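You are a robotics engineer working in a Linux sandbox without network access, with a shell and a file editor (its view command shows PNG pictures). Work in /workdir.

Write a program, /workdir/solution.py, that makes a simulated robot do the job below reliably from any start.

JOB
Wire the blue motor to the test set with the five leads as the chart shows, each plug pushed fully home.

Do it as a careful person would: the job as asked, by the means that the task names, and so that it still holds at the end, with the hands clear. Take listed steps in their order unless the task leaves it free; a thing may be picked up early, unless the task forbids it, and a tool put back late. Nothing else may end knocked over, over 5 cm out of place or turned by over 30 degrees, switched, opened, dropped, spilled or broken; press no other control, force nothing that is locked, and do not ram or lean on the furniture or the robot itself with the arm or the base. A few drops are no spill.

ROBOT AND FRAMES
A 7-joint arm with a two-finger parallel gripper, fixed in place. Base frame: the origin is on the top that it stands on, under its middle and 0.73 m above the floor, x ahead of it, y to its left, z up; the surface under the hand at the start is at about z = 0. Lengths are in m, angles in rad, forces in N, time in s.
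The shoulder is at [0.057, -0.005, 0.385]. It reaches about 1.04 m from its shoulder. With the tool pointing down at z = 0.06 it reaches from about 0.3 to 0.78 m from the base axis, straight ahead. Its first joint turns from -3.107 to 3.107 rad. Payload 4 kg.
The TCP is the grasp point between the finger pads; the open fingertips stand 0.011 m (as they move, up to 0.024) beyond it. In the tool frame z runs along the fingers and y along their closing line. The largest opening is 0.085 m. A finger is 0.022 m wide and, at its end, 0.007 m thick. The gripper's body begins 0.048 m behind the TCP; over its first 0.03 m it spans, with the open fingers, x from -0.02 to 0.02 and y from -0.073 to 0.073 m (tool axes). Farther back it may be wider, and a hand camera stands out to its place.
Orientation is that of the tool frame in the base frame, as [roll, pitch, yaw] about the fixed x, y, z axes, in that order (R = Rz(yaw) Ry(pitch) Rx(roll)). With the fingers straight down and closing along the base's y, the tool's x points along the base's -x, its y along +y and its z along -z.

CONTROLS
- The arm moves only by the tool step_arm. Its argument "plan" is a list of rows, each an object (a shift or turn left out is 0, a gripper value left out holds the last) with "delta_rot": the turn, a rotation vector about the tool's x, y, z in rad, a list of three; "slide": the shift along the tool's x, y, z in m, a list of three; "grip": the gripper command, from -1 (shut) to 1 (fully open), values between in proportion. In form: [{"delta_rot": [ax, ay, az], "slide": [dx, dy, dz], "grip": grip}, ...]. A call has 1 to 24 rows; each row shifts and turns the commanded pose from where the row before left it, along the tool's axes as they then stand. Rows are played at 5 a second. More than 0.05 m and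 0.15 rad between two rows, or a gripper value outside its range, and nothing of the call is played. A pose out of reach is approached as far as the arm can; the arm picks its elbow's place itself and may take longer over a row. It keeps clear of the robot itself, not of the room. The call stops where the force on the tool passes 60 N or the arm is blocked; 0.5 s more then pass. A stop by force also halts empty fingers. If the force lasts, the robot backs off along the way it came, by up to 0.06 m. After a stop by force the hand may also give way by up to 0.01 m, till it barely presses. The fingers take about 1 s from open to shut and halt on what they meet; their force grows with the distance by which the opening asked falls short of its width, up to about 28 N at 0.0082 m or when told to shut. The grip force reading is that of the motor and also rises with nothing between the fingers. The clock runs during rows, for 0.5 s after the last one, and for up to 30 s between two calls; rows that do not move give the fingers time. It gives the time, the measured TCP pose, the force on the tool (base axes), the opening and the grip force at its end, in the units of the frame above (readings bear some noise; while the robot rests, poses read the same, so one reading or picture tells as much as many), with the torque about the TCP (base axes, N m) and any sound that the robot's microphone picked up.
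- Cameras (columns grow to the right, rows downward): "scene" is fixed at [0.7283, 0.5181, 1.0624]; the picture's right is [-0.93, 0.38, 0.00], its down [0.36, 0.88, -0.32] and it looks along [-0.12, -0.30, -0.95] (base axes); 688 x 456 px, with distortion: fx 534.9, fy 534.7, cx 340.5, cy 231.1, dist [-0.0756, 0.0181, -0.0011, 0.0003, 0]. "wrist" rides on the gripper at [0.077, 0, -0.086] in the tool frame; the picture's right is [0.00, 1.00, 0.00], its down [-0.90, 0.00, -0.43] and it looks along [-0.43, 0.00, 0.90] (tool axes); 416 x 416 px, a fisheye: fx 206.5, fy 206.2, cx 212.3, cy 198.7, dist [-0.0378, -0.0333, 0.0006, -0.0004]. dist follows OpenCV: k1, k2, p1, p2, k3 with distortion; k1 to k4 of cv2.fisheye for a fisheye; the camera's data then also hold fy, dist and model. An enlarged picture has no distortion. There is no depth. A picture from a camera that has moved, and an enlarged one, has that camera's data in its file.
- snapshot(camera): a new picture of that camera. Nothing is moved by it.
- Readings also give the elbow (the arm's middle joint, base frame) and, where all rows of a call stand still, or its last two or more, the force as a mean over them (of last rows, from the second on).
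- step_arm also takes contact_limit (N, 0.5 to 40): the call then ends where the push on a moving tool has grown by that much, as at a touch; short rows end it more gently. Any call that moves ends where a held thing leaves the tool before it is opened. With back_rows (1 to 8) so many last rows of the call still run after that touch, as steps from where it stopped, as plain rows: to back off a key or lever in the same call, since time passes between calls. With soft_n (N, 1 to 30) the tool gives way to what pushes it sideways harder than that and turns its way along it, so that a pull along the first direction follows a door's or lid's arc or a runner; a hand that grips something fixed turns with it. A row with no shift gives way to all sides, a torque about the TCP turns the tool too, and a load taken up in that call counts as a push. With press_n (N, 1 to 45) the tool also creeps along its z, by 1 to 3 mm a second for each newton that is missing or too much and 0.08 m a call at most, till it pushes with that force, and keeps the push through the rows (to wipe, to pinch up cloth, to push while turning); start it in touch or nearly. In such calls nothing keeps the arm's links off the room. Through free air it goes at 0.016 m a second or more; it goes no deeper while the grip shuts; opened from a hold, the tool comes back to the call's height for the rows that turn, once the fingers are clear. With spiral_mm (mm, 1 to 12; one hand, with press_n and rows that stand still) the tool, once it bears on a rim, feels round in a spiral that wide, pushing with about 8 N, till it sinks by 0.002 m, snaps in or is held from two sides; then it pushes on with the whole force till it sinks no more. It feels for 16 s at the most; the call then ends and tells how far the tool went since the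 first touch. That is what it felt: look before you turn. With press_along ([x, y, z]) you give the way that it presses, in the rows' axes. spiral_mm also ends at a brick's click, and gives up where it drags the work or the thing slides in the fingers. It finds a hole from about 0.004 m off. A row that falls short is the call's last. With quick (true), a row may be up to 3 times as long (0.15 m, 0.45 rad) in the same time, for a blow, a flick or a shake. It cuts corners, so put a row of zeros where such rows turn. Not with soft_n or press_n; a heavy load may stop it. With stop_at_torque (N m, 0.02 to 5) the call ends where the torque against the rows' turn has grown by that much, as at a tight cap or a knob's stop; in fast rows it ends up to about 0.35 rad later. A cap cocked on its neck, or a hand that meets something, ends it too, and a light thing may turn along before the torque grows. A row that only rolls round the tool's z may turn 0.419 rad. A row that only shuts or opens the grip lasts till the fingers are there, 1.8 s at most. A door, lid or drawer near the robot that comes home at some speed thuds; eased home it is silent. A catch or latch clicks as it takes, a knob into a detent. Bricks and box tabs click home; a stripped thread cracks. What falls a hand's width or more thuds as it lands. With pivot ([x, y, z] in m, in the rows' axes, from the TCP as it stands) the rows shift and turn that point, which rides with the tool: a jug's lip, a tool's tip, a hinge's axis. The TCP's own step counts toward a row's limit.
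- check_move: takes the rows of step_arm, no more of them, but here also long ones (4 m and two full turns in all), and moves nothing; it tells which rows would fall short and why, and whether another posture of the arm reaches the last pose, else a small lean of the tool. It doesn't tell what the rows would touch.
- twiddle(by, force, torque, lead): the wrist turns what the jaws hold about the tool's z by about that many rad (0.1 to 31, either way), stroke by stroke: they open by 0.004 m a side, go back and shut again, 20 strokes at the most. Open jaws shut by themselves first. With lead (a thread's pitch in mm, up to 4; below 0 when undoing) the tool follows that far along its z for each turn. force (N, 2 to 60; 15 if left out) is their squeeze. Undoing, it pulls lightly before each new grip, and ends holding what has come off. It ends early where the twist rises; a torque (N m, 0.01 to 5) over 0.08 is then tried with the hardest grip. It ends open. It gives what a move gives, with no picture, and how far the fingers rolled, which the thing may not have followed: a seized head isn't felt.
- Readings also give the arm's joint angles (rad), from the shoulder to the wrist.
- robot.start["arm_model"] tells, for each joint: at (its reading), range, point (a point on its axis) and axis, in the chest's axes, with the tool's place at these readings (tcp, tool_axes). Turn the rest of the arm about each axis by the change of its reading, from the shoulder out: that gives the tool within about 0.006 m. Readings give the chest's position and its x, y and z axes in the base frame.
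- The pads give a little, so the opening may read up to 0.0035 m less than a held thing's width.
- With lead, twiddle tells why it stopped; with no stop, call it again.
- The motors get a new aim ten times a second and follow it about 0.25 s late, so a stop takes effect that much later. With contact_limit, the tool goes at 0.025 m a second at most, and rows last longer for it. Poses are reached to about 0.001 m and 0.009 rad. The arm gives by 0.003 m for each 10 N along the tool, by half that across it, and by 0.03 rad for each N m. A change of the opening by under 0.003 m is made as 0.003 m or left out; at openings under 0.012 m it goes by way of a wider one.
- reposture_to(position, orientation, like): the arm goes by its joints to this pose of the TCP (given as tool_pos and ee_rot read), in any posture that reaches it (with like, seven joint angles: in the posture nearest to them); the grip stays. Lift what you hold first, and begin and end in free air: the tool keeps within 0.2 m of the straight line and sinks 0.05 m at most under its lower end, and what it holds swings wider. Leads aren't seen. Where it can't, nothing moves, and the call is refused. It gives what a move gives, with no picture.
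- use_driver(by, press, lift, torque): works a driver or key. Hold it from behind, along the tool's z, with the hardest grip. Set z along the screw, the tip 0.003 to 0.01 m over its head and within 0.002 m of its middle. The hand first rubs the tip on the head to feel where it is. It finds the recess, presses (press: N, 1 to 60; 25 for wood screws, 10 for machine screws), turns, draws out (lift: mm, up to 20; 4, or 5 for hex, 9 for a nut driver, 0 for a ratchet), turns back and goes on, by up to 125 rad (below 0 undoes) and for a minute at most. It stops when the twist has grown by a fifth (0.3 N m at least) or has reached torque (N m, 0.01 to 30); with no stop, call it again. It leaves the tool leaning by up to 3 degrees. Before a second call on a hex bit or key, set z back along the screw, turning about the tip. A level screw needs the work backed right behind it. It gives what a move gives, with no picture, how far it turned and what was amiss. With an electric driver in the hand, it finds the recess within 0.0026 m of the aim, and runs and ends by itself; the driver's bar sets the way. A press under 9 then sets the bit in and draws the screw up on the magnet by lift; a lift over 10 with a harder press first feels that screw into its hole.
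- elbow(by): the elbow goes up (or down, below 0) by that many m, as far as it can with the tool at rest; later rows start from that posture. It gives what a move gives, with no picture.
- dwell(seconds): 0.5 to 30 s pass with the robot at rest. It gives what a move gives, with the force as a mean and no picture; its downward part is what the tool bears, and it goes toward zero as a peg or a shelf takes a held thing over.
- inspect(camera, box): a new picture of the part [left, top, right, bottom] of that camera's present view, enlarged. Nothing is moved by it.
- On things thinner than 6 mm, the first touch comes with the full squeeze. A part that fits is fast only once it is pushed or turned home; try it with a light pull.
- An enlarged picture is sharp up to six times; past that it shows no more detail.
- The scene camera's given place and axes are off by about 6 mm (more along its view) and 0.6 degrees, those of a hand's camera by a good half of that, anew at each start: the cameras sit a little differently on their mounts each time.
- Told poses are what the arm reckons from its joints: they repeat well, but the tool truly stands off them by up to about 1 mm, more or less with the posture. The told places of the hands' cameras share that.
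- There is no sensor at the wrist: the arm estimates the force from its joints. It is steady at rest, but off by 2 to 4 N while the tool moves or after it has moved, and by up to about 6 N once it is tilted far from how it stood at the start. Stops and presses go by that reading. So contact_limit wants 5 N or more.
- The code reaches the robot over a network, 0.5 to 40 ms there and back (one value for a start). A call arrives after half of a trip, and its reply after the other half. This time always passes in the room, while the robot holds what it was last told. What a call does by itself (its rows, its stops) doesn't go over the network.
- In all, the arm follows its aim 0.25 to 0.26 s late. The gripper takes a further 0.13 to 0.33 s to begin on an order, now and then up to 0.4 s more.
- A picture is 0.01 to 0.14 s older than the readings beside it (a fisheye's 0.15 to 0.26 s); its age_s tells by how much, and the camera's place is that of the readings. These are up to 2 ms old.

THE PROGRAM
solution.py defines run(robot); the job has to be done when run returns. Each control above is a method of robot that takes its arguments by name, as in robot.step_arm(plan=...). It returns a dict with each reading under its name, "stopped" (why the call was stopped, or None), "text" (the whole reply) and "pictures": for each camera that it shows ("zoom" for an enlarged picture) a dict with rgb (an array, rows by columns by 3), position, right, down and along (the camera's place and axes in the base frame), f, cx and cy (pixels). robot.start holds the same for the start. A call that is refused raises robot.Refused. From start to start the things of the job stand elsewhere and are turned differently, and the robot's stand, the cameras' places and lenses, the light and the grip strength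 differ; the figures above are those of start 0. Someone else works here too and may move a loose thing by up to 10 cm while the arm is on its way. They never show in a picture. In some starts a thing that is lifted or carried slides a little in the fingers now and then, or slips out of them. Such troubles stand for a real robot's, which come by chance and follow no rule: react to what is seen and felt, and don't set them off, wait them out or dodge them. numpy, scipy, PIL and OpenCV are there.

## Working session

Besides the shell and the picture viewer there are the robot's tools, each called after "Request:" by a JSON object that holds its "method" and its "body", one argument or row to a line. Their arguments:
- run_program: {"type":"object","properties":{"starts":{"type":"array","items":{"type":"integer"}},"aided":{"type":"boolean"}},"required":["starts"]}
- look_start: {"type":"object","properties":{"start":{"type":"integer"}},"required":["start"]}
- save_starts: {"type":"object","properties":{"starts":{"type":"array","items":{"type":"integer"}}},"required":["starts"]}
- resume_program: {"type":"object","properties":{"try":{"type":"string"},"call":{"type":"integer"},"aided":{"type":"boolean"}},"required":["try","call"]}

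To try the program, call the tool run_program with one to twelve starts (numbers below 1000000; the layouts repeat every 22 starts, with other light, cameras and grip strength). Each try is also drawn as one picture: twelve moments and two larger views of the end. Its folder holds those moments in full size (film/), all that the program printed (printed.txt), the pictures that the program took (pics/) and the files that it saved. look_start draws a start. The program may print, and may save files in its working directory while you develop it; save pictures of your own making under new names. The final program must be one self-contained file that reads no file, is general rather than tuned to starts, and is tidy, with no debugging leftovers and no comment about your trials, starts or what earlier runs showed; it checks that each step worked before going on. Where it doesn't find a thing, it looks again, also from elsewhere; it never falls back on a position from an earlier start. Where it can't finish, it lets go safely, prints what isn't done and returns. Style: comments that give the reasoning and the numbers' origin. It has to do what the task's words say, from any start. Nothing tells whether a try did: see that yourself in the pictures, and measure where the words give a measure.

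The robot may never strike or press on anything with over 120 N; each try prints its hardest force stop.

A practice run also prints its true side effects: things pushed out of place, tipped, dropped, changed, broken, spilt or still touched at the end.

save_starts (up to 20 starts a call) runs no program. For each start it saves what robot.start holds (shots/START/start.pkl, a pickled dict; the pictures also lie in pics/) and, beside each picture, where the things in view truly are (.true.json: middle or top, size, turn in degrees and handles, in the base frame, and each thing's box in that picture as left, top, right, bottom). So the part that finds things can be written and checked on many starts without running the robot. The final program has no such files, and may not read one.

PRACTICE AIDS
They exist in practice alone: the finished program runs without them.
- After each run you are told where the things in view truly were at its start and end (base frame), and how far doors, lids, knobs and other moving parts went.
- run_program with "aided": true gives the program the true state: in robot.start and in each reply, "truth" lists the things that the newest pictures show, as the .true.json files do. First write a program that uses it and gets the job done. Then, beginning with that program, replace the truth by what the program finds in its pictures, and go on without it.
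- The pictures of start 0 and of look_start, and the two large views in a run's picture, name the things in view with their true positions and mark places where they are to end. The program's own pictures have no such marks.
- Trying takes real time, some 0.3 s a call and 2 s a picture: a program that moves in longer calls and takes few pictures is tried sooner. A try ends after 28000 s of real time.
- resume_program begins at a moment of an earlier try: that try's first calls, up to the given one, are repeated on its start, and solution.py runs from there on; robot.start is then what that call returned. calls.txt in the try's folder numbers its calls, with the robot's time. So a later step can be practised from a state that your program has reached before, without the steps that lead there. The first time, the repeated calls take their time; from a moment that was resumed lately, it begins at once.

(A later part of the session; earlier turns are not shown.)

View /workdir/v/m.png

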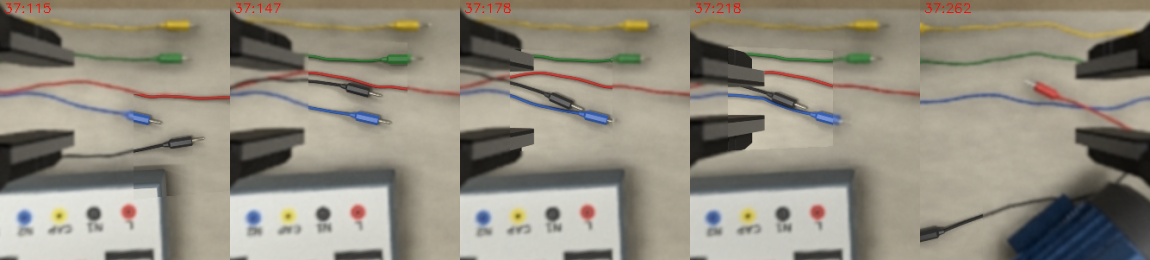

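```bash
cd /workdir && ls && wc -l src/*.py && cat src/f_job.py && cat exp.py
```

```text
__pycache__
build.sh
close_eval.py
dbg.sh
dev.py
ed.py
exp.py
fake.py
final.sh
hand.py
held_eval.py
held_set.py
ins.py
jumps.py
lay.py
lib.py
mont.py
ortho.py
ov.py
pics
pin_eval.py
plan_test.py
rec.py
rp.py
runs
shots
show.py
sol.py
solution.py
src
src_ctx7
src_ctx8
start0
stub.sh
sub.py
summ.py
sw.py
t.py
tops.py
trap.py
v
   462 src/a_base.py
   215 src/b_see.py
   254 src/c_plugs.py
   255 src/d_job.py
   578 src/e_job.py
   125 src/f_job.py
  1889 total


# ---------------------------------------------------------------- a lead that runs under the motor

# In the motor's frame: where its shaft is gripped, and what it tips over when that is raised:
# the rear edge of its feet and then, from 5.4 degrees on, the rim of its fan cover.
SHAFT, TOE, HEEL = np.array([(-0.105, 0, -0.0785), (0.052, 0, -0.138), (0.105, 0, -0.133)])
TOE_PITCH = rad(5.4)
LIFT_PITCH = rad(17)    # the feet clear a cable by 0.004 m, though the arm sags
SWING = rad(42)         # takes the front foot 0.05 m back, over a cable that lies just inside it


def about(point, vector):
    return frame(point) @ frame(rotation=turn(vector)) @ frame(-point)


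def tipped(pitch, swing):
    """The motor's motion, in its own frame, as its shaft is raised and swung toward the back."""
    on_toes = about(TOE, (0, min(pitch, TOE_PITCH), 0))
    heel = apply(on_toes, HEEL)
    return about(heel, UP * swing) @ about(heel, (0, max(0.0, pitch - TOE_PITCH), 0)) @ on_toes


class Job(Wiring):
    def pinned(self):
        """The colour of a lead that runs between the motor's feet, where no plug can pass; or None."""
        for plug in self.overlook(*self.lookouts(self.motor)[0]):
            pieces = list(self.overview.cable(plug))
            u, v, _ = apply(inverse(self.motor.pose), (pieces[-1][1] if pieces else plug).pose[:3, 3])
            # A cable that goes round the feet keeps 0.05 m or more from the motor's axis.
            if -0.125 < u < 0 and abs(v) < 0.04:
                return plug.colour
        return None

    def lifts(self, swing):
        """Ways to take the shaft and set the motor down turned by the swing, or else by most of it.

        Each is the turn and the tool's poses.  The motor is too heavy to lift, but its shaft
        end weighs 22 N.  The hand comes from the front, so that one finger lies under the
        shaft, and leans over the motor, away from the robot's stand.
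        """
        others = STAND + self.backdrop + self.test_set.boxes() + self.test_set.plug_boxes() + [BENCH]
        # Roll toward the front and lean, in pairs that clear the terminal box by 0.004 m.
        for part, (roll, lean) in itertools.product((1.0, 0.85, 0.7), rad([(40, 0), (45, 6), (50, 12)])):
            rotation = turn([-roll, 0, 0]) @ hand_rotation(np.pi, lean)
            grip = frame(SHAFT - rotation @ (0, 0, TIP_Z - 0.01), rotation)
            stages = [(0, 0), (TOE_PITCH, 0), *((LIFT_PITCH, turned) for turned in np.linspace(0, part * swing, 5)),
                      (TOE_PITCH, part * swing), (0, part * swing)]
            way = [self.motor.pose @ tipped(*stage) @ grip for stage in stages]
            way = [aloft(way[0] @ BACK_OFF), way[0] @ BACK_OFF, *way, way[-1] @ BACK_OFF]
            if hand_clearance(others, in_steps(way[0], way, step=0.015), 0.02).min() > 0.002:
                yield way, part * swing

    def swing_motor(self, swing):
        """Raise the motor by its shaft, turn it about its fan cover, and see where it stands."""
        arm = self.arm
        self.rise()
        lift = next((lift for lift in self.lifts(swing) if arm.travel(lift[0], self.obstacles() + [BENCH])), None)
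        if not lift:
            raise Trouble("the motor's shaft is out of reach")
        (_, before, grip, *way, _), turned = lift
        self.debug("lift", np.degrees(turned).round(), np.degrees(np.arccos(-grip[2, 2])).round())
        arm.open_to(0.028)
        arm.move([before])
        if arm.attempt([grip], step=0.005, contact_limit=10):
            arm.open_to(0)
            poses = in_steps(grip, way, step=0.005, angle=0.03)
            # The load is near the wrist's limit; where the arm stalls, it goes on from there.
            for _ in range(4):
                if arm.gap < 0.008 or arm.attempt(poses, step=0.008):     # the shaft is 0.012 m thick
                    break
                poses = poses[np.argmin([apart(arm.pose, pose)[0] for pose in poses]):]
                self.debug("stall", len(poses), arm.gap)
            self.debug("set down", arm.force.tolist(), arm.gap)
            arm.open_to(0.028)
            self.motor.pose = self.motor.pose @ tipped(0, turned)
        arm.attempt([arm.pose @ BACK_OFF], step=0.01)
        self.find_again(self.motor)

    def turn_motor(self, yaw):
        """Turn the motor till its axis has that bearing."""
        for _ in range(3):
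            swing = wrap(yaw - bearing(self.motor.pose[:3, 0]))
            self.debug("=====", "turn", np.degrees(swing).round(), self.motor.pose[:3, 3].round(4))
            if abs(swing) < rad(7):
                return
            self.trouble_in(self.swing_motor, swing)

    def free_lead(self):
        """If the motor stands over a lead: turn it off that, wire the lead, and turn it back."""
        colour, yaw = self.pinned(), bearing(self.motor.pose[:3, 0])
        if colour:
            self.turn_motor(yaw + SWING)
            self.wire_lead(colour)
            self.turn_motor(yaw)

    def unwired(self):
        return [f"{colour} lead to {socket} of the {device.name}" for colour, sockets in CHART.items()
                for device, socket in zip((self.test_set, self.motor), sockets) if socket not in device.wired]

    def work(self):
        if all(self.trouble_in(self.survey) for _ in range(3)):
            return
        for _ in range(2):
            self.trouble_in(self.free_lead)
            # Lead by lead: a cable that is fast at both ends can't be swept away by the next.
            for colour in CHART:
                self.wire_lead(colour)
            for device in self.devices:
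                self.trouble_in(self.check_sockets, device)
            if not self.unwired():
                break
        self.rise()


def run(robot):
    job = Job(robot)
    try:
        job.work()
    except robot.Refused as refusal:
        print("The robot refused a call:", refusal)
        with contextlib.suppress(robot.Refused):
            job.recover()
    for connection in job.unwired():
        print("Not done:", connection)
from sol import *
from rec import *
np.set_printoptions(precision=4,suppress=True,linewidth=200)
class W(Job):
    def debug(s,tag,*a):
        a=list(a)
        if len(a)>1 and getattr(a[-1],'shape',0)==(4,4):
            if tag=='over': d=(inverse(a[-2])@a[-1])[:3,3]
            else: d=a[-1][:3,3]-a[-2][:3,3]
            a[-2:]=[np.round(d*1000,1)]
        if a and isinstance(a[0],dict): a[0]=[round(float(v),3) for v in a[0].values()]
        out('DBG',tag,*a)
        if tag=='=====' and a and a[0]=='turn': import trap;s.rise();trap.shot(s,s.motor,.25)
        if tag=='=====' and s.robot.n>s.cut: raise Cut()
    force=None;cut=1150
    def wire_lead(s,colour):
        if s.force and s.force[0]==colour:
            dev=s.devices[s.force[1]];sock=CHART[colour][1-s.force[1]];s.force=None
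            for _ in range(3):
                if sock not in dev.wired: s.debug('=====',colour,dev.name);s.trouble_in(s.connect,colour,dev,sock)
            if sock in dev.wired:
                s.debug('===== FORCED');s.trouble_in(s.lay_afresh,colour,dev,sock)
                s.rise();s.robot.snapshot(camera='scene')
        super().wire_lead(colour)
class Cut(Exception): pass
def run(robot):
    rb=Rec(robot);c=W(rb);rb.job=c
    n=int(os.getcwd().split('start')[-1])
    try:
        if n%22==13:
            import trap;trap.go(c,n)
        elif n%22 in(7,10,15) and n<80:
            c.cut=420;c.survey();c.free_lead();c.rise()
        else:
            c.force={61:('green',1),63:('red',1),62:('blue',0),64:('yellow',0),41:('red',0)}.get(n);c.work()
    except Cut: pass
    finally: out('DBG ===== END',len(c.motor.wired)+len(c.test_set.wired),'t',rb.last['time_s'],'real',round(time.time()-rb.t0))
```

```bash
cd /workdir && cat src/a_base.py
```

```text
"""Wire the blue motor to the test set with the five leads.

The plugs lie flat but go in upright.  Each is therefore gripped with the hand
leaning back over its cable; a quarter turn later the plug hangs pin down, with
the hand leaning behind the sockets and the cable falling away to the front.
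Everything is found with the wrist camera, whose mount is first measured on the
socket rings.  Poses are 4 x 4 matrices; lengths are in m, angles in rad.
"""
import contextlib
import functools
import itertools

import cv2
import numpy as np
from scipy.optimize import least_squares
from scipy.spatial.transform import Rotation

rad = np.radians
UP = np.array([0.0, 0.0, 1.0])

# The chart: lead colour -> (test set socket, motor socket).  The order suits the motor:
# the hand leans over its back row and toward the test set, so the front row (U2, Z1)
# comes first, and each row is filled from the shaft's side.
CHART = {"black": ("N1", "U2"), "yellow": ("CAP", "Z1"), "green": ("PE", "E"),
         "blue": ("N2", "Z2"), "red": ("L", "U1")}

# Device frames sit in the middle of the socket panel: u (x) along the socket rows,
# v (y) toward the front, z up.  Sizes were measured in enlarged pictures.
MOTOR_SOCKETS = {"U1": (0.038, -0.018), "Z2": (0.0, -0.018), "E": (-0.038, -0.018),
                 "Z1": (0.019, 0.018), "U2": (-0.019, 0.018)}
SET_SOCKETS = {"L": (0.08, 0.037), "N1": (0.04, 0.037), "CAP": (0.0, 0.037),
               "N2": (-0.04, 0.037), "PE": (-0.08, 0.037)}
MOTOR_HEIGHT, SET_HEIGHT = 0.138, 0.070
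RING_RADIUS = 0.0085

# A plug's frame sits on the front face of its eight-sided body, z along the pin.
PLUG_RADIUS, BODY, TAPER, PIN = 0.0065, 0.0296, 0.01, 0.017
CABLE_LENGTH, CABLE_RADIUS = 0.58, 0.002

# Tool frame: the camera is on its +x side.  Nearly shut, the pads end 0.024 m
# beyond the TCP; they are 0.022 m wide and 0.007 m thick there.
TIP_Z, PAD_HALF, PAD_THICK = 0.024, 0.011, 0.007
CAMERA_AT = np.array([0.077, 0.0, -0.086])
FULL_GAP = 0.085
# Angle between tool and pin.  At 42 degrees the hand clears the table by 0.04 m at
# the pick-up, and the camera clears the panel by as much at the socket.
SLANT = rad(42)


class Trouble(Exception):
    """A step didn't work; the caller looks again and makes a new attempt."""


class OutOfReach(Trouble):
    """A plug is hidden or hemmed in, so the same attempt would only fail again."""


# ---------------------------------------------------------------- geometry

def turn(vector):
    return Rotation.from_rotvec(vector).as_matrix()


def rotvec(matrix):
    return Rotation.from_matrix(matrix).as_rotvec()


def frame(position=(0, 0, 0), rotation=np.eye(3)):
    pose = np.eye(4)
    pose[:3, :3], pose[:3, 3] = rotation, position
    return pose


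def flat_frame(x, y, z, yaw):
    return frame((x, y, z), turn(UP * yaw))


def nudge(change):
    """The small motion given by three shifts and a rotation vector."""
    return frame(change[:3], turn(change[3:]))


def inverse(pose):
    return frame(-pose[:3, :3].T @ pose[:3, 3], pose[:3, :3].T)


def apply(pose, points):
    return np.asarray(points, float) @ pose[:3, :3].T + pose[:3, 3]


def shifted(pose, shift):
    return frame(pose[:3, 3] + shift, pose[:3, :3])


def raised_to(pose, z):
    return shifted(pose, UP * max(0.0, z - pose[2, 3]))


def blend(a, b, part):
    between = turn(part * rotvec(a[:3, :3].T @ b[:3, :3]))
    return frame(a[:3, 3] + part * (b[:3, 3] - a[:3, 3]), a[:3, :3] @ between)


def apart(a, b):
    """Distance and angle between two poses."""
    return np.linalg.norm(b[:3, 3] - a[:3, 3]), np.linalg.norm(rotvec(a[:3, :3].T @ b[:3, :3]))


def in_steps(start, way, step=0.04, angle=0.13):
    """The poses after `start` on straight lines through `way`."""
    poses = []
    for a, b in zip([start] + list(way), way):
        distance, swing = apart(a, b)
        count = int(max(1, np.ceil(distance / step), np.ceil(swing / angle)))
        poses += [blend(a, b, (i + 1) / count) for i in range(count)]
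    return poses


def bearing(vector):
    return np.arctan2(vector[1], vector[0])


def wrap(angle):
    return (angle + np.pi) % (2 * np.pi) - np.pi


def hand_rotation(side, tilt):
    """Fingers down with the camera toward the bearing `side`, then tilted that way."""
    return turn(UP * side) @ np.diag([1.0, -1.0, -1.0]) @ turn([0, tilt, 0])


def lying_plug(x, y, yaw, z=PLUG_RADIUS):
    """A plug flat on the bench, with its x up and its pin toward the bearing `yaw`."""
    return frame((x, y, z), hand_rotation(yaw, np.pi / 2))


# ---------------------------------------------------------------- what the hand can hit

@functools.lru_cache(maxsize=None)
def hand_points(gap):
    """Points on the hand's outline, 0.01 m apart or less, in the tool frame."""
    inner = gap / 2
    # Blocks as (x from, x to, y from, y to, z from, z to), mirrored in y; taken from
    # side and front views of the hand.
    blocks = [(-PAD_HALF, PAD_HALF, inner, inner + PAD_THICK, 0.014, TIP_Z),
              (-PAD_HALF, PAD_HALF, inner, inner + 0.013, -0.015, 0.014),
              (-0.015, 0.015, inner, inner + 0.034, -0.030, -0.015),
              (-0.015, 0.015, inner, 0.050 + inner / 2, -0.048, -0.030),
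              (-0.016, 0.016, 0.0, 0.065 + inner / 5, -0.085, -0.048),
              (-0.021, 0.021, 0.0, 0.043, -0.103, -0.060),
              (-0.055, -0.032, 0.0, 0.022, -0.127, -0.084),     # box opposite the camera
              (0.063, 0.099, 0.0, 0.014, -0.120, -0.084),       # camera
              (0.035, 0.079, 0.0, 0.047, -0.167, -0.139)]       # vision module
    points = []
    for block in blocks:
        axes = [np.linspace(a, b, int(np.ceil((b - a) / 0.01)) + 1)
                for a, b in zip(block[::2], block[1::2])]
        grid = np.array(list(itertools.product(*axes)))
        on_face = np.isclose(grid, block[::2]) | np.isclose(grid, block[1::2])
        points += [grid[on_face.sum(1) >= 2] * (1, side, 1) for side in (1, -1)]
    around = np.linspace(0, 2 * np.pi, 16, endpoint=False)
    points += [np.c_[0.039 * np.cos(around), 0.039 * np.sin(around), np.full(16, z)]
               for z in np.arange(-0.103, -0.26, -0.015)]
    return np.vstack(points)


class Box:
    def __init__(self, pose, low, high):
        low, high = np.array(low, float), np.array(high, float)
        self.pose = pose @ frame((low + high) / 2)
        self.half = (high - low) / 2

    def distance(self, points):
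        out = np.abs((points - self.pose[:3, 3]) @ self.pose[:3, :3]) - self.half
        return np.linalg.norm(np.maximum(out, 0), axis=-1) + np.minimum(out.max(-1), 0)

    def corners(self):
        return apply(self.pose, self.half * list(itertools.product((-1, 1), repeat=3)))


def finger_boxes(pose, gap):
    """Boxes that hold all that the camera sees of the hand; opening draws the tips back."""
    tip = TIP_Z + 0.002 - 0.013 * (gap / FULL_GAP) ** 2
    blocks = [((-0.013, gap / 2 - 0.002, -0.02), (0.013, gap / 2 + 0.015, tip)),
              ((-0.02, gap / 2 - 0.012, -0.09), (0.02, 0.08, tip - 0.036)),
              ((-0.03, 0.0, -0.12), (0.03, 0.08, -0.045))]
    return [Box(pose @ frame(rotation=turn(UP * half)), low, high) for low, high in blocks for half in (0, np.pi)]


def clearance(boxes, points):
    return np.min([box.distance(points) for box in boxes], axis=0)


def hand_clearance(boxes, poses, gap):
    """For each tool pose, the least distance from the hand to the boxes."""
    poses = np.asarray(poses)
    points = hand_points(round(gap, 3)) @ poses[:, :3, :3].transpose(0, 2, 1) + poses[:, None, :3, 3]
    return clearance(boxes, points).min(1)


# The robot's own stand (plate and pole) is fixed in the base frame.
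STAND = [Box(frame(), (-0.10, -0.135, 0.0), (0.135, 0.225, 0.105)),
         Box(frame(), (-0.085, 0.135, 0.1), (-0.025, 0.195, 1.2))]
BENCH = Box(frame(), (-2, -2, -1), (2, 2, 0))
CABLE_ZONE = Box(frame(), (-2, -2, -1), (2, 2, 0.215))     # seated cables arch up to here


class Device:
    """The motor or the test set: its pose, its sockets and which of them are wired."""

    def __init__(self, name, height, sockets, solids):
        self.name, self.height, self.sockets, self.solids = name, height, sockets, solids
        self.pose = None
        self.wired = {}
        self.may_have_moved = False

    def socket(self, name):
        return self.pose @ frame((*self.sockets[name], 0))

    def free_sockets(self):
        return [name for name in self.sockets if name not in self.wired]

    def boxes(self):
        return [Box(self.pose, low, high) for low, high in self.solids]

    def plug_boxes(self):
        """Seated plugs with their tapers; the cables above them give way."""
        return [Box(self.socket(name), (-half, -half, 0), (half, half, top))
                for name in self.wired for half, top in ((PLUG_RADIUS, BODY), (0.004, BODY + TAPER + 0.004))]


def new_motor():
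    return Device("motor", MOTOR_HEIGHT, MOTOR_SOCKETS, [
        ((-0.058, -0.045, -0.04), (0.058, 0.045, 0.0)),           # terminal box
        ((-0.085, -0.058, -0.112), (0.113, 0.058, -0.045)),       # the round body: its waist,
        ((-0.085, -0.042, -0.138), (0.113, 0.042, -0.02)),        # its top and belly
        ((-0.054, -0.062, -0.138), (0.054, 0.062, -0.128)),       # feet
        ((-0.114, -0.007, -0.086), (-0.08, 0.007, -0.071))])      # shaft


def new_test_set():
    return Device("test set", SET_HEIGHT, SET_SOCKETS, [((-0.12, -0.07, -0.07), (0.12, 0.07, 0.0))])


# ---------------------------------------------------------------- the arm

class ArmModel:
    """Kinematics for many postures at once, to foresee where straight moves lead."""

    def __init__(self, start):
        model, chest = start["arm_model"], np.array(start["chest position"])
        self.at = np.array(model["at"])
        self.low, self.high = np.array(model["range"]).T
        self.points = np.array(model["point"]) + chest
        self.axes = np.array(model["axis"]) / np.linalg.norm(model["axis"], axis=1)[:, None]
        self.tool = frame(np.array(model["tcp"]) + chest,
                          Rotation.from_matrix(np.array(model["tool_axes"]).T).as_matrix())

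    def forward(self, q):
        """Tool position and rotation, and each joint's point and axis."""
        rotation, shift = np.tile(np.eye(3), (len(q), 1, 1)), np.zeros((len(q), 3))
        points, axes = [], []
        for point, axis, angle in zip(self.points, self.axes, (q - self.at).T):
            points.append(rotation @ point + shift)
            axes.append(rotation @ axis)
            rotation = rotation @ turn(angle[:, None] * axis)
            shift = points[-1] - rotation @ point
        return (rotation @ self.tool[:3, 3] + shift, rotation @ self.tool[:3, :3],
                np.stack(points, 1), np.stack(axes, 1))

    def solve(self, q, pose, rounds):
        """Least joint motion to the pose, as the robot does it; also tells who got there."""
        for _ in range(rounds):
            position, rotation, points, axes = self.forward(q)
            # Angles count as the arc that they make at 0.3 m, the length of the hand.
            error = np.c_[pose[:3, 3] - position, 0.3 * rotvec(pose[:3, :3] @ rotation.transpose(0, 2, 1))]
            jacobian = np.concatenate([np.cross(axes, position[:, None] - points), 0.3 * axes], 2)
            normal = jacobian.transpose(0, 2, 1) @ jacobian + 2e-4 * np.eye(6)
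            step = (jacobian @ np.linalg.solve(normal, error[..., None]))[..., 0]
            step *= 0.4 / np.maximum(0.4, np.abs(step).max(1, keepdims=True))
            q = np.clip(q + step, self.low, self.high)
        return q, np.linalg.norm(error, axis=1) < 0.002

    def room(self, q, boxes):
        """Clearance of the links (0.05 m thick), and margin to the joints' ends."""
        points = self.forward(q)[2]
        # Upper arm, forearm and the first half of the wrist; the rest counts as hand.
        links = np.stack([points[:, a] + part * length * (points[:, b] - points[:, a])
                          for a, b, length in ((2, 3, 1), (3, 5, 1), (5, 6, 0.5)) for part in (0.25, 0.5, 0.75, 1)], 1)
        # A straight elbow is an end, too: the arm's reach ends there.
        margin = np.minimum(np.minimum(q - self.low, self.high - q).min(1), 0.7 * (np.abs(q[:, 3]) - 0.2))
        return clearance(boxes, links).min(1) - 0.05, margin

    def follow(self, q, poses, boxes):
        """Postures at the end of the poses, and each run's merit (-inf where it fails)."""
        q, merit = q.copy(), np.full(len(q), np.inf)
        for pose in poses:
            alive = np.flatnonzero(merit > -np.inf)
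            if not len(alive):
                break
            ahead, there = self.solve(q[alive], pose, 4)
            free, margin = self.room(ahead, boxes)
            # A leap of a joint means a singular posture, where the real arm may go another way.
            leap = np.abs(ahead - q[alive]).max(1)
            good = there & (free > 0.012) & (margin > 0.06) & (leap < 0.55)
            here = np.minimum.reduce([free / 0.08, margin / 0.35, (0.6 - leap) / 0.3, np.ones(len(alive))])
            merit[alive] = np.minimum(merit[alive], np.where(good, here, -np.inf))
            q[alive] = ahead
        return q, merit

    def postures(self, pose):
        """A spread of postures for the pose: elbow swung either way, wrist flipped or not."""
        toward = bearing(pose[:3, 3] - 0.3 * pose[:3, 2])
        seeds = np.array([(toward + 0.55 * swing, 0.8, swing, 1.5, roll, bend, spin)
                          for swing in (-1.2, -0.6, 0.0, 0.6, 1.2) for roll in (-2.2, 0.0, 2.2)
                          for bend in (-1.0, 1.0) for spin in (-2.0, 0.0, 2.0)])
        q, there = self.solve(seeds, pose, 25)
        return q[there & (q[:, 1] > -0.3)]


class Arm:
    """The robot's controls in terms of poses."""

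    def __init__(self, robot):
        self.robot = robot
        self.reading = robot.start
        self.model = ArmModel(robot.start)
        self.wall = None
        self.sounds = ""        # all that was heard since someone cleared it

    @property
    def pose(self):
        return frame(self.reading["tool_pos"], Rotation.from_euler("xyz", self.reading["ee_rot"]).as_matrix())

    @property
    def joints(self):
        return np.array([self.reading["joint angles"]])

    @property
    def gap(self):
        return self.reading["finger_gap"]

    @property
    def force(self):
        return np.array(self.reading["contact_force"])

    @staticmethod
    def rows(poses):
        steps = [inverse(a) @ b for a, b in zip(poses, poses[1:])]
        return [{"slide": step[:3, 3].tolist(), "delta_rot": rotvec(step[:3, :3]).tolist()} for step in steps]

    def play(self, rows, **options):
        """Play rows; False if the call was stopped."""
        self.reading = self.robot.step_arm(plan=rows, **options)
        self.sounds += "".join(line for line in self.reading["text"].splitlines() if line.startswith("heard"))
        return not self.reading["stopped"]

    def wall_room(self, poses):
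        """The links' least distance from the wall, from here through the poses."""
        if self.wall is None:
            return np.inf
        postures = [self.joints]
        for pose in poses:
            postures.append(self.model.solve(postures[-1], pose, 3)[0])
        return self.model.room(np.vstack(postures[1:]), [self.wall])[0].min()

    def attempt(self, way, step=0.04, angle=0.13, **options):
        """Go through the poses on straight lines; False if the arm was stopped on the way."""
        poses = in_steps(self.pose, way, step, angle)
        rows = self.rows([self.pose] + poses)
        while rows:
            # The arm picks its elbow's place itself, and the model foresees that (to 0.03 m)
            # only for some 0.2 m.  So it goes in parts, and the elbow is raised off the wall.
            count = min(24, round(0.2 / step))
            if self.wall_room(poses[:count]) < 0.0:
                with contextlib.suppress(self.robot.Refused):
                    self.reading = self.robot.elbow(by=0.15)
                if self.wall_room(poses[:count]) < min(-0.02, self.wall_room([self.pose]) - 0.002):
                    return False
            if not self.play(rows[:count], **options):
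                return False
            rows, poses = rows[count:], poses[count:]
        return True

    def move(self, way, **options):
        if not self.attempt(way, **options):
            raise Trouble(f"the arm stopped: {self.reading['stopped'] or 'its elbow is at the wall'}")
        distance, angle = apart(self.pose, way[-1])
        if distance > 0.008 or angle > 0.05:
            raise Trouble("the arm fell short")

    def settle_at(self, pose, within=0.0006):
        """Move, then take out what joint friction leaves (about 0.001 m)."""
        for _ in range(4):
            self.move([pose], step=0.02)
            if apart(self.pose, pose)[0] < within:
                break

    def reaches(self, way):
        """The robot's own verdict on a way from here; it knows its body better than the model."""
        return not self.robot.check_move(plan=self.rows([self.pose] + list(way))[:24]).get("would fall short")

    def open_to(self, gap):
        self.play([{"grip": 2 * gap / FULL_GAP - 1}])

    def rest(self, seconds=0.5):
        self.reading = self.robot.dwell(seconds=seconds)

    def swing(self, path):
        """Go by joints through the postures, in stages too short for the robot to take another way."""
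        here = self.joints[0]
        for joints, following in zip(path, [*path[1:], np.inf]):
            if np.abs(following - here).max() > 0.9:
                here = joints
                position, rotation = (part[0] for part in self.model.forward(joints[None])[:2])
                try:
                    self.reading = self.robot.reposture_to(
                        position=position.tolist(), orientation=Rotation.from_matrix(rotation).as_euler("xyz").tolist(),
                        like=joints.tolist())
                except self.robot.Refused:
                    return False
                if self.reading["stopped"]:
                    raise Trouble(f"the arm stopped: {self.reading['stopped']}")
        return True

    def swing_path(self, goal, boxes):
        """Postures from here to the goal that keep off everything, or None."""
        parts = np.linspace(0, 1, 25)[1:, None]
        # An arm that starts too near to something must still be able to leave.
        least = min(0.01, self.model.room(self.joints, boxes)[0][0] - 0.003)
        for lift in (0.0, 0.3, 0.6):        # of the shoulder, half way
            path = self.joints + parts * (goal - self.joints) - lift * np.sin(np.pi * parts) * np.eye(7)[1]
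            poses = [frame(*pose) for pose in zip(*self.model.forward(path)[:2])]
            if (self.model.room(path, boxes)[0].min() > least
                    and hand_clearance(boxes + [CABLE_ZONE], poses, self.gap).min() > 0.012):
                return path
        return None

    def best_merit(self, way, boxes):
        return self.model.follow(self.model.postures(way[0]), in_steps(way[0], way), boxes)[1].max(initial=-np.inf)

    def travel(self, way, boxes, least=0.0):
        """Go to way[0] in a posture that does all the rest with the `least` merit; False if there is none."""
        model, rest, there = self.model, in_steps(way[0], way), in_steps(self.pose, way[:1])
        straight, merit = model.follow(self.joints, there, boxes)
        if (merit[0] > 0.3 and model.follow(straight, rest, boxes)[1][0] > max(least, 0.6)
                and hand_clearance(boxes, there, self.gap).min() > 0.01 and self.reaches(way)):
            self.move(way[:1])
            if model.follow(self.joints, rest, boxes)[1][0] > max(least, 0.3):
                return True
        q = np.vstack([straight, model.postures(way[0])])
        merit = model.follow(q, rest, boxes)[1]
        if merit.max() <= least:
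            return False
        # Among equals: the elbow high, and little way to go.
        liking = merit + 0.5 * model.forward(q)[2][:, 3, 2] - 0.03 * np.abs(q - self.joints).sum(1)
        paths = (self.swing_path(q[i], boxes) for i in np.argsort(-liking)[:15] if merit[i] > least)
        for path in itertools.islice((path for path in paths if path is not None), 3):
            if self.swing(path) and self.reaches(way):
                self.move(way[:1])
                return True
        return False
```

```bash
cd /workdir && cat src/d_job.py
```

```text
# ---------------------------------------------------------------- the workplace

CRUISE_Z = 0.25         # the lowest point of the hand passes over seated cables at this height
CAMERA_TILT = rad(25.5)  # the camera looks this far off the tool's z, toward the fingers


def aloft(pose):
    return shifted(pose, UP * max(0.0, CRUISE_Z - apply(pose, hand_points(0.02))[:, 2].min()))


def view_pose(target, distance, side, tilt, aim):
    """The tool pose that shows the target `aim` above the picture's middle, clear of the fingers."""
    rotation = hand_rotation(side, tilt)
    ray = np.array([np.sin(aim - CAMERA_TILT), 0, np.cos(aim - CAMERA_TILT)])
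    return frame(target - rotation @ (CAMERA_AT + distance * ray), rotation)


class Cell:
    """What is known of the workplace, and the ways to look at it."""

    def __init__(self, robot):
        self.robot, self.arm = robot, Arm(robot)
        self.motor, self.test_set = new_motor(), new_test_set()
        self.devices = (self.motor, self.test_set)
        self.mount = np.eye(4)
        self.lens = robot.start["pictures"]["wrist"]
        self.bench = None       # frame on the front edge, level with the test set: x along it, y outward
        self.backdrop = []
        self.overview, self.loose = None, []

    def obstacles(self):
        boxes = STAND + self.backdrop
        for device in self.devices:
            if device.pose is not None:
                boxes = boxes + device.boxes() + device.plug_boxes()
        return boxes

    def set_bench(self, edge):
        """Lay the bench frame on that edge, and keep the arm off the chart and the wall."""
        self.bench = edge
        # The chart (0.42 m wide, 0.265 m high) stands behind the test set's right half, 0.40 m or more
        # from the edge, and leans back by 33 degrees.
        chart = Box(self.bench @ frame((0, -0.40, 0), turn([rad(33), 0, 0])), (-0.24, -0.1, 0), (0.38, 0, 0.32))
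        # The bench is 0.70 m deep.  The elbow is 0.02 m thicker than the links, and strays by 0.04 m.
        self.arm.wall = Box(self.bench, (-2, -2, -1), (2, -0.64, 2))
        self.backdrop = [chart, self.arm.wall]

    def on_bench(self, points):
        """Points in the bench frame."""
        return apply(inverse(self.bench), points)

    def snapshot(self):
        return Picture(self.robot.snapshot(camera="wrist")["pictures"]["wrist"], self.mount)

    def enlarge(self, points):
        """An enlarged picture of the part of the wrist camera's view that holds the points."""
        # The camera's told place rides with the tool, so the lens's first picture tells the box.
        lens = Picture(self.lens, self.mount)
        lens.pose = self.arm.pose @ frame(CAMERA_AT, turn([0, -CAMERA_TILT, 0]) @ turn(UP * np.pi / 2)) @ self.mount
        # Beyond 125 px from the middle an undistorted picture spends its pixels on the rim.
        pixels = np.clip(lens.project(points), lens.centre - 125, lens.centre + 125)
        middle = (pixels.min(0) + pixels.max(0)) / 2
        half = max(np.ptp(pixels, axis=0).max() / 2, 35)       # six times is the sharpest
        middle = np.clip(middle, lens.centre - 125 + half, lens.centre + 125 - half)
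        box = np.round(np.r_[middle - half, middle + half]).astype(int).tolist()
        return Picture(self.robot.inspect(camera="wrist", box=box)["pictures"]["zoom"], self.mount)

    def rise(self):
        above = aloft(self.arm.pose)
        if apart(self.arm.pose, above)[0] > 0.005:
            self.arm.attempt([above])

    def go_to(self, poses):
        """Take the hand to the first of the poses that it can get to from above."""
        self.rise()
        boxes = self.obstacles() + [BENCH]
        for pose in poses:
            way = [aloft(pose), pose]
            if hand_clearance(boxes, in_steps(way[0], way), self.arm.gap).min() < 0.012:
                continue
            if self.arm.travel(way, boxes):
                self.arm.move([pose])
                self.arm.rest()
                return True
        return False

    def look_down(self, target, distance, side, aim=rad(15)):
        """Put the camera over the target, with its side as near to `side` as the arm allows."""
        return self.go_to(view_pose(target, distance, side + rad(swing), CAMERA_TILT - aim + rad(lean), aim)
                          for lean in (0, 20, -20) for swing in (0, 45, -45, 90, -90, 180))

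    def spot(self, device, picture, centre, reach):
        """Take the device's rough pose from a wide picture, if it shows there."""
        score, pose = match_panel(picture, device, centre, reach, rad(np.arange(-180, 180, 6)))
        # A panel in full view correlates by 0.6 to 0.8, other things by 0.45 at most.
        if score > 0.5:
            device.pose = match_panel(picture, device, pose[:3, 3], 0.02,
                                      bearing(pose[:3, 0]) + rad(np.arange(-6, 6.1, 1.5)))[1]
        return score > 0.5

    def first_views(self):
        """The pictures of the start, then new ones toward the left, away from the wall."""
        yield from (Picture(self.robot.start["pictures"][camera], np.eye(4)) for camera in ("scene", "wrist"))
        for toward, radius in ((15, 0.5), (40, 0.45), (15, 0.35), (25, 0.65)):
            self.look_down(apply(flat_frame(0, 0, 0.1, rad(toward)), (radius, 0, 0)), 0.37, rad(toward))
            yield self.snapshot()

    def find_devices(self):
        """Rough poses of the bench's edge and of both devices."""
        for count, picture in enumerate(self.first_views()):
            found = [device for device in self.devices
                     if device.pose is not None or self.spot(device, picture, np.array([0.45, 0.1, 0.1]), 0.4)]
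            if len(found) == 2 or found and count:
                break
        else:
            raise Trouble("neither the motor nor the test set is to be seen")
        # They stand in a row along the bench, 0.28 m apart and some 0.3 m from its edge.
        row = flat_frame(*found[-1].pose[:2, 3], 0.0, bearing(sum(device.pose[:3, 0] for device in found)))
        row = row @ frame((0.28 * (found[-1] is self.motor), 0, 0))
        if len(found) == 2:
            row = flat_frame(*row[:3, 3], bearing(self.test_set.pose[:3, 3] - self.motor.pose[:3, 3] + 0.4 * row[:3, 0]))
        self.take_edge(Picture(self.robot.start["pictures"]["scene"], np.eye(4)), row @ frame((0, 0.3, 0)))
        for device in self.devices:
            if device.pose is None:
                device.pose = row @ frame((-0.28 * (device is self.motor), 0, device.height))
            self.locate(device)

    def locate(self, device):
        """Look from above for a device within 0.15 m of where it is thought to be."""
        for u, v, side in ((0, 0, 0), (0, 0.05, -90), (0.08, 0.05, 45), (-0.08, 0.05, -45)):
            if (self.look_down(apply(device.pose, (u, v, 0)), 0.3, bearing(self.bench[:3, 0]) + rad(side))
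                    and self.spot(device, self.snapshot(), device.pose[:3, 3], 0.15)):
                return
        raise Trouble(f"the {device.name} is not to be seen")

    def take_edge(self, picture, guess):
        contrast, edge = find_edge(picture, guess)
        edge = edge if contrast > 0.3 else guess      # the true edge has 0.45 or more
        self.set_bench(edge @ frame((apply(inverse(edge), guess[:3, 3])[0], 0, 0)))

    def read_rings(self, device, reach, names):
        """An enlarged picture of those sockets, and the rings found in it."""
        around = np.vstack([plane_grid(device.socket(name), *[0.01 + reach] * 3).reshape(-1, 3) for name in names])
        picture = self.enlarge(around)
        return picture, find_rings(picture, device, names, reach)

    def face(self, device, side, tilt):
        """Point the camera at a device's sockets from that side of it, with the hand at that tilt (degrees)."""
        middle = apply(device.pose, (*np.mean(list(device.sockets.values()), axis=0), 0))
        side = bearing(device.pose[:3, 0]) + rad(side)
        return self.go_to(view_pose(middle, 0.21, side + rad(swing), rad(tilt), rad(10)) for swing in (0, 30, -30))

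    def sight(self, device, side, tilt):
        """Fit a device to its free rings.  Returns the picture, the device and the rings; None if they don't show."""
        free = device.free_sockets()
        if not self.face(device, side, tilt):
            return None
        picture, rings = self.read_rings(device, 0.012, free)
        if len(rings) < max(1, len(free) - 1):
            return None
        pose, misfit = fit_panel(picture, device, rings, np.array([0.01, 0.01, 0.001, 0.005, 0.005, 0.1]))
        if misfit > 0.0004:
            return None
        device.pose = pose
        return picture, device, rings

    def survey(self):
        """Find both devices, measure the camera's mount on their rings, and then the bench's edge."""
        self.find_devices()
        # Views from several sides and slants tell a shifted camera from a shifted device.
        views = [(self.test_set, 0, 20), (self.test_set, -90, -25), (self.test_set, -90, 20),
                 (self.motor, -90, -25), (self.motor, 0, 20), (self.motor, 90, 20), (self.motor, -90, 40)]
        sightings = list(filter(None, itertools.starmap(self.sight, views)))
        if any(sum(seen is device for _, seen, _ in sightings) < 2 for device in self.devices):
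            raise Trouble("too few good views of the sockets")
        self.mount, poses = calibrate(sightings)
        for device, pose in poses.items():
            device.pose = pose
        # The scene camera puts the edge up to 0.025 m off, and plugs lie as near to it as that.
        if self.look_down(apply(self.bench, (-0.15, -0.1, 0)), 0.45, bearing(self.bench[:3, 1]), aim=0.0):
            self.take_edge(self.snapshot(), self.bench)

    def find_again(self, device):
        """Bring the pose of a device up to date; it keeps the old one if nothing better is seen."""
        device.may_have_moved, known = False, device.pose
        with contextlib.suppress(Trouble):
            self.locate(device)
        distance, angle = apart(known, device.pose)
        if distance < 0.006 and angle < rad(4):     # within the error of a wide picture
            device.pose = known
        return self.sight(device, -90, -25) or self.sight(device, -90, 20)

    def check_sockets(self, device):
        """Strike off the sockets that have lost their plug."""
        if device.wired and (self.face(device, -90, -25) or self.face(device, -90, -10)):
            for name, rays in self.read_rings(device, 0.003, list(device.wired))[1].items():
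                if len(rays) >= 44:     # of 48; seen aslant, a plug hides a quarter of its ring
                    del device.wired[name]

    def bench_view(self, picture, centre, radius):
        return BenchView(picture, centre, radius, self.bench, self.obstacles() + finger_boxes(self.arm.pose, self.arm.gap))

    def lookouts(self, device):
        """Places (u, v, camera side) in the bench frame to look down on, the device's own end first."""
        motor = self.on_bench(self.motor.pose[:3, 3])[0]
        ends = [(motor - 0.13, -0.13, np.pi), (0.14, -0.13, 0.0)]
        own, other = ends if device is self.motor else ends[::-1]
        return [own, (motor / 2, -0.17, -np.pi / 2), (own[0], -0.27, own[2]), other, (motor / 2, -0.05, own[2])]

    def overlook(self, u, v, side):
        """Look down on that part of the bench, and note the loose plugs there."""
        centre = apply(self.bench, (u, v, 0))
        if not self.look_down(centre, 0.38, bearing(self.bench[:3, 0]) + side):
            return []
        self.overview = self.bench_view(self.snapshot(), centre, 0.36)
        self.loose = self.overview.plugs()
        return self.loose

    def close_view(self, plug):
        around = plane_grid(frame(plug.middle), 0.045, 0.045, 0.045).reshape(-1, 3)
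        return self.bench_view(self.enlarge(around), plug.middle, 0.06)

    def look_closer(self, plug):
        """The plug as an enlarged picture shows it, or None if there is none after all."""
        view = self.close_view(plug)
        seen = view.plug_near(plug.colour, plug.middle)
        if seen.likeness < 0.35 or not view.sees(seen.middle):
            return None
        pose = view.pin_first(plug.colour, fit_outline(view.picture, seen.pose, is_rough=True))
        return Plug(plug.colour, fit_outline(view.picture, pose), seen.likeness, view)

    def look_along(self, plug):
        """The pieces of a plug's cable, from an enlarged picture in which the fingers hide none of it."""
        middle = apply(plug.pose, (0, 0, -0.13))
        if not self.look_down(middle, 0.36, bearing(-self.bench[:3, 1])):
            return []
        picture = self.enlarge(plane_grid(frame(middle), 0.13, 0.13, 0.13).reshape(-1, 3))
        return list(self.bench_view(picture, middle, 0.13).cable(plug))

    def find_plug(self, colour, device):
        for u, v, side in self.lookouts(device):
            centre = apply(self.bench, (u, v, 0))
            plugs = [plug for plug in self.overlook(u, v, side) if plug.colour == colour]
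            # Sure ones first, and of a lead's two plugs the nearer.
            for plug in sorted(plugs, key=lambda plug: np.linalg.norm(plug.middle - centre) + (plug.likeness < 0.55)):
                camera = self.overview.picture
                if np.abs(camera.project(plug.middle) - camera.centre).max() > 100:
                    self.look_down(plug.middle, 0.38, bearing(self.bench[:3, 0]) + side)
                seen = self.look_closer(plug)
                if seen:
                    self.loose = [other for other in self.loose if other is not plug]
                    return seen
        raise OutOfReach(f"no loose {colour} plug is to be seen")
```

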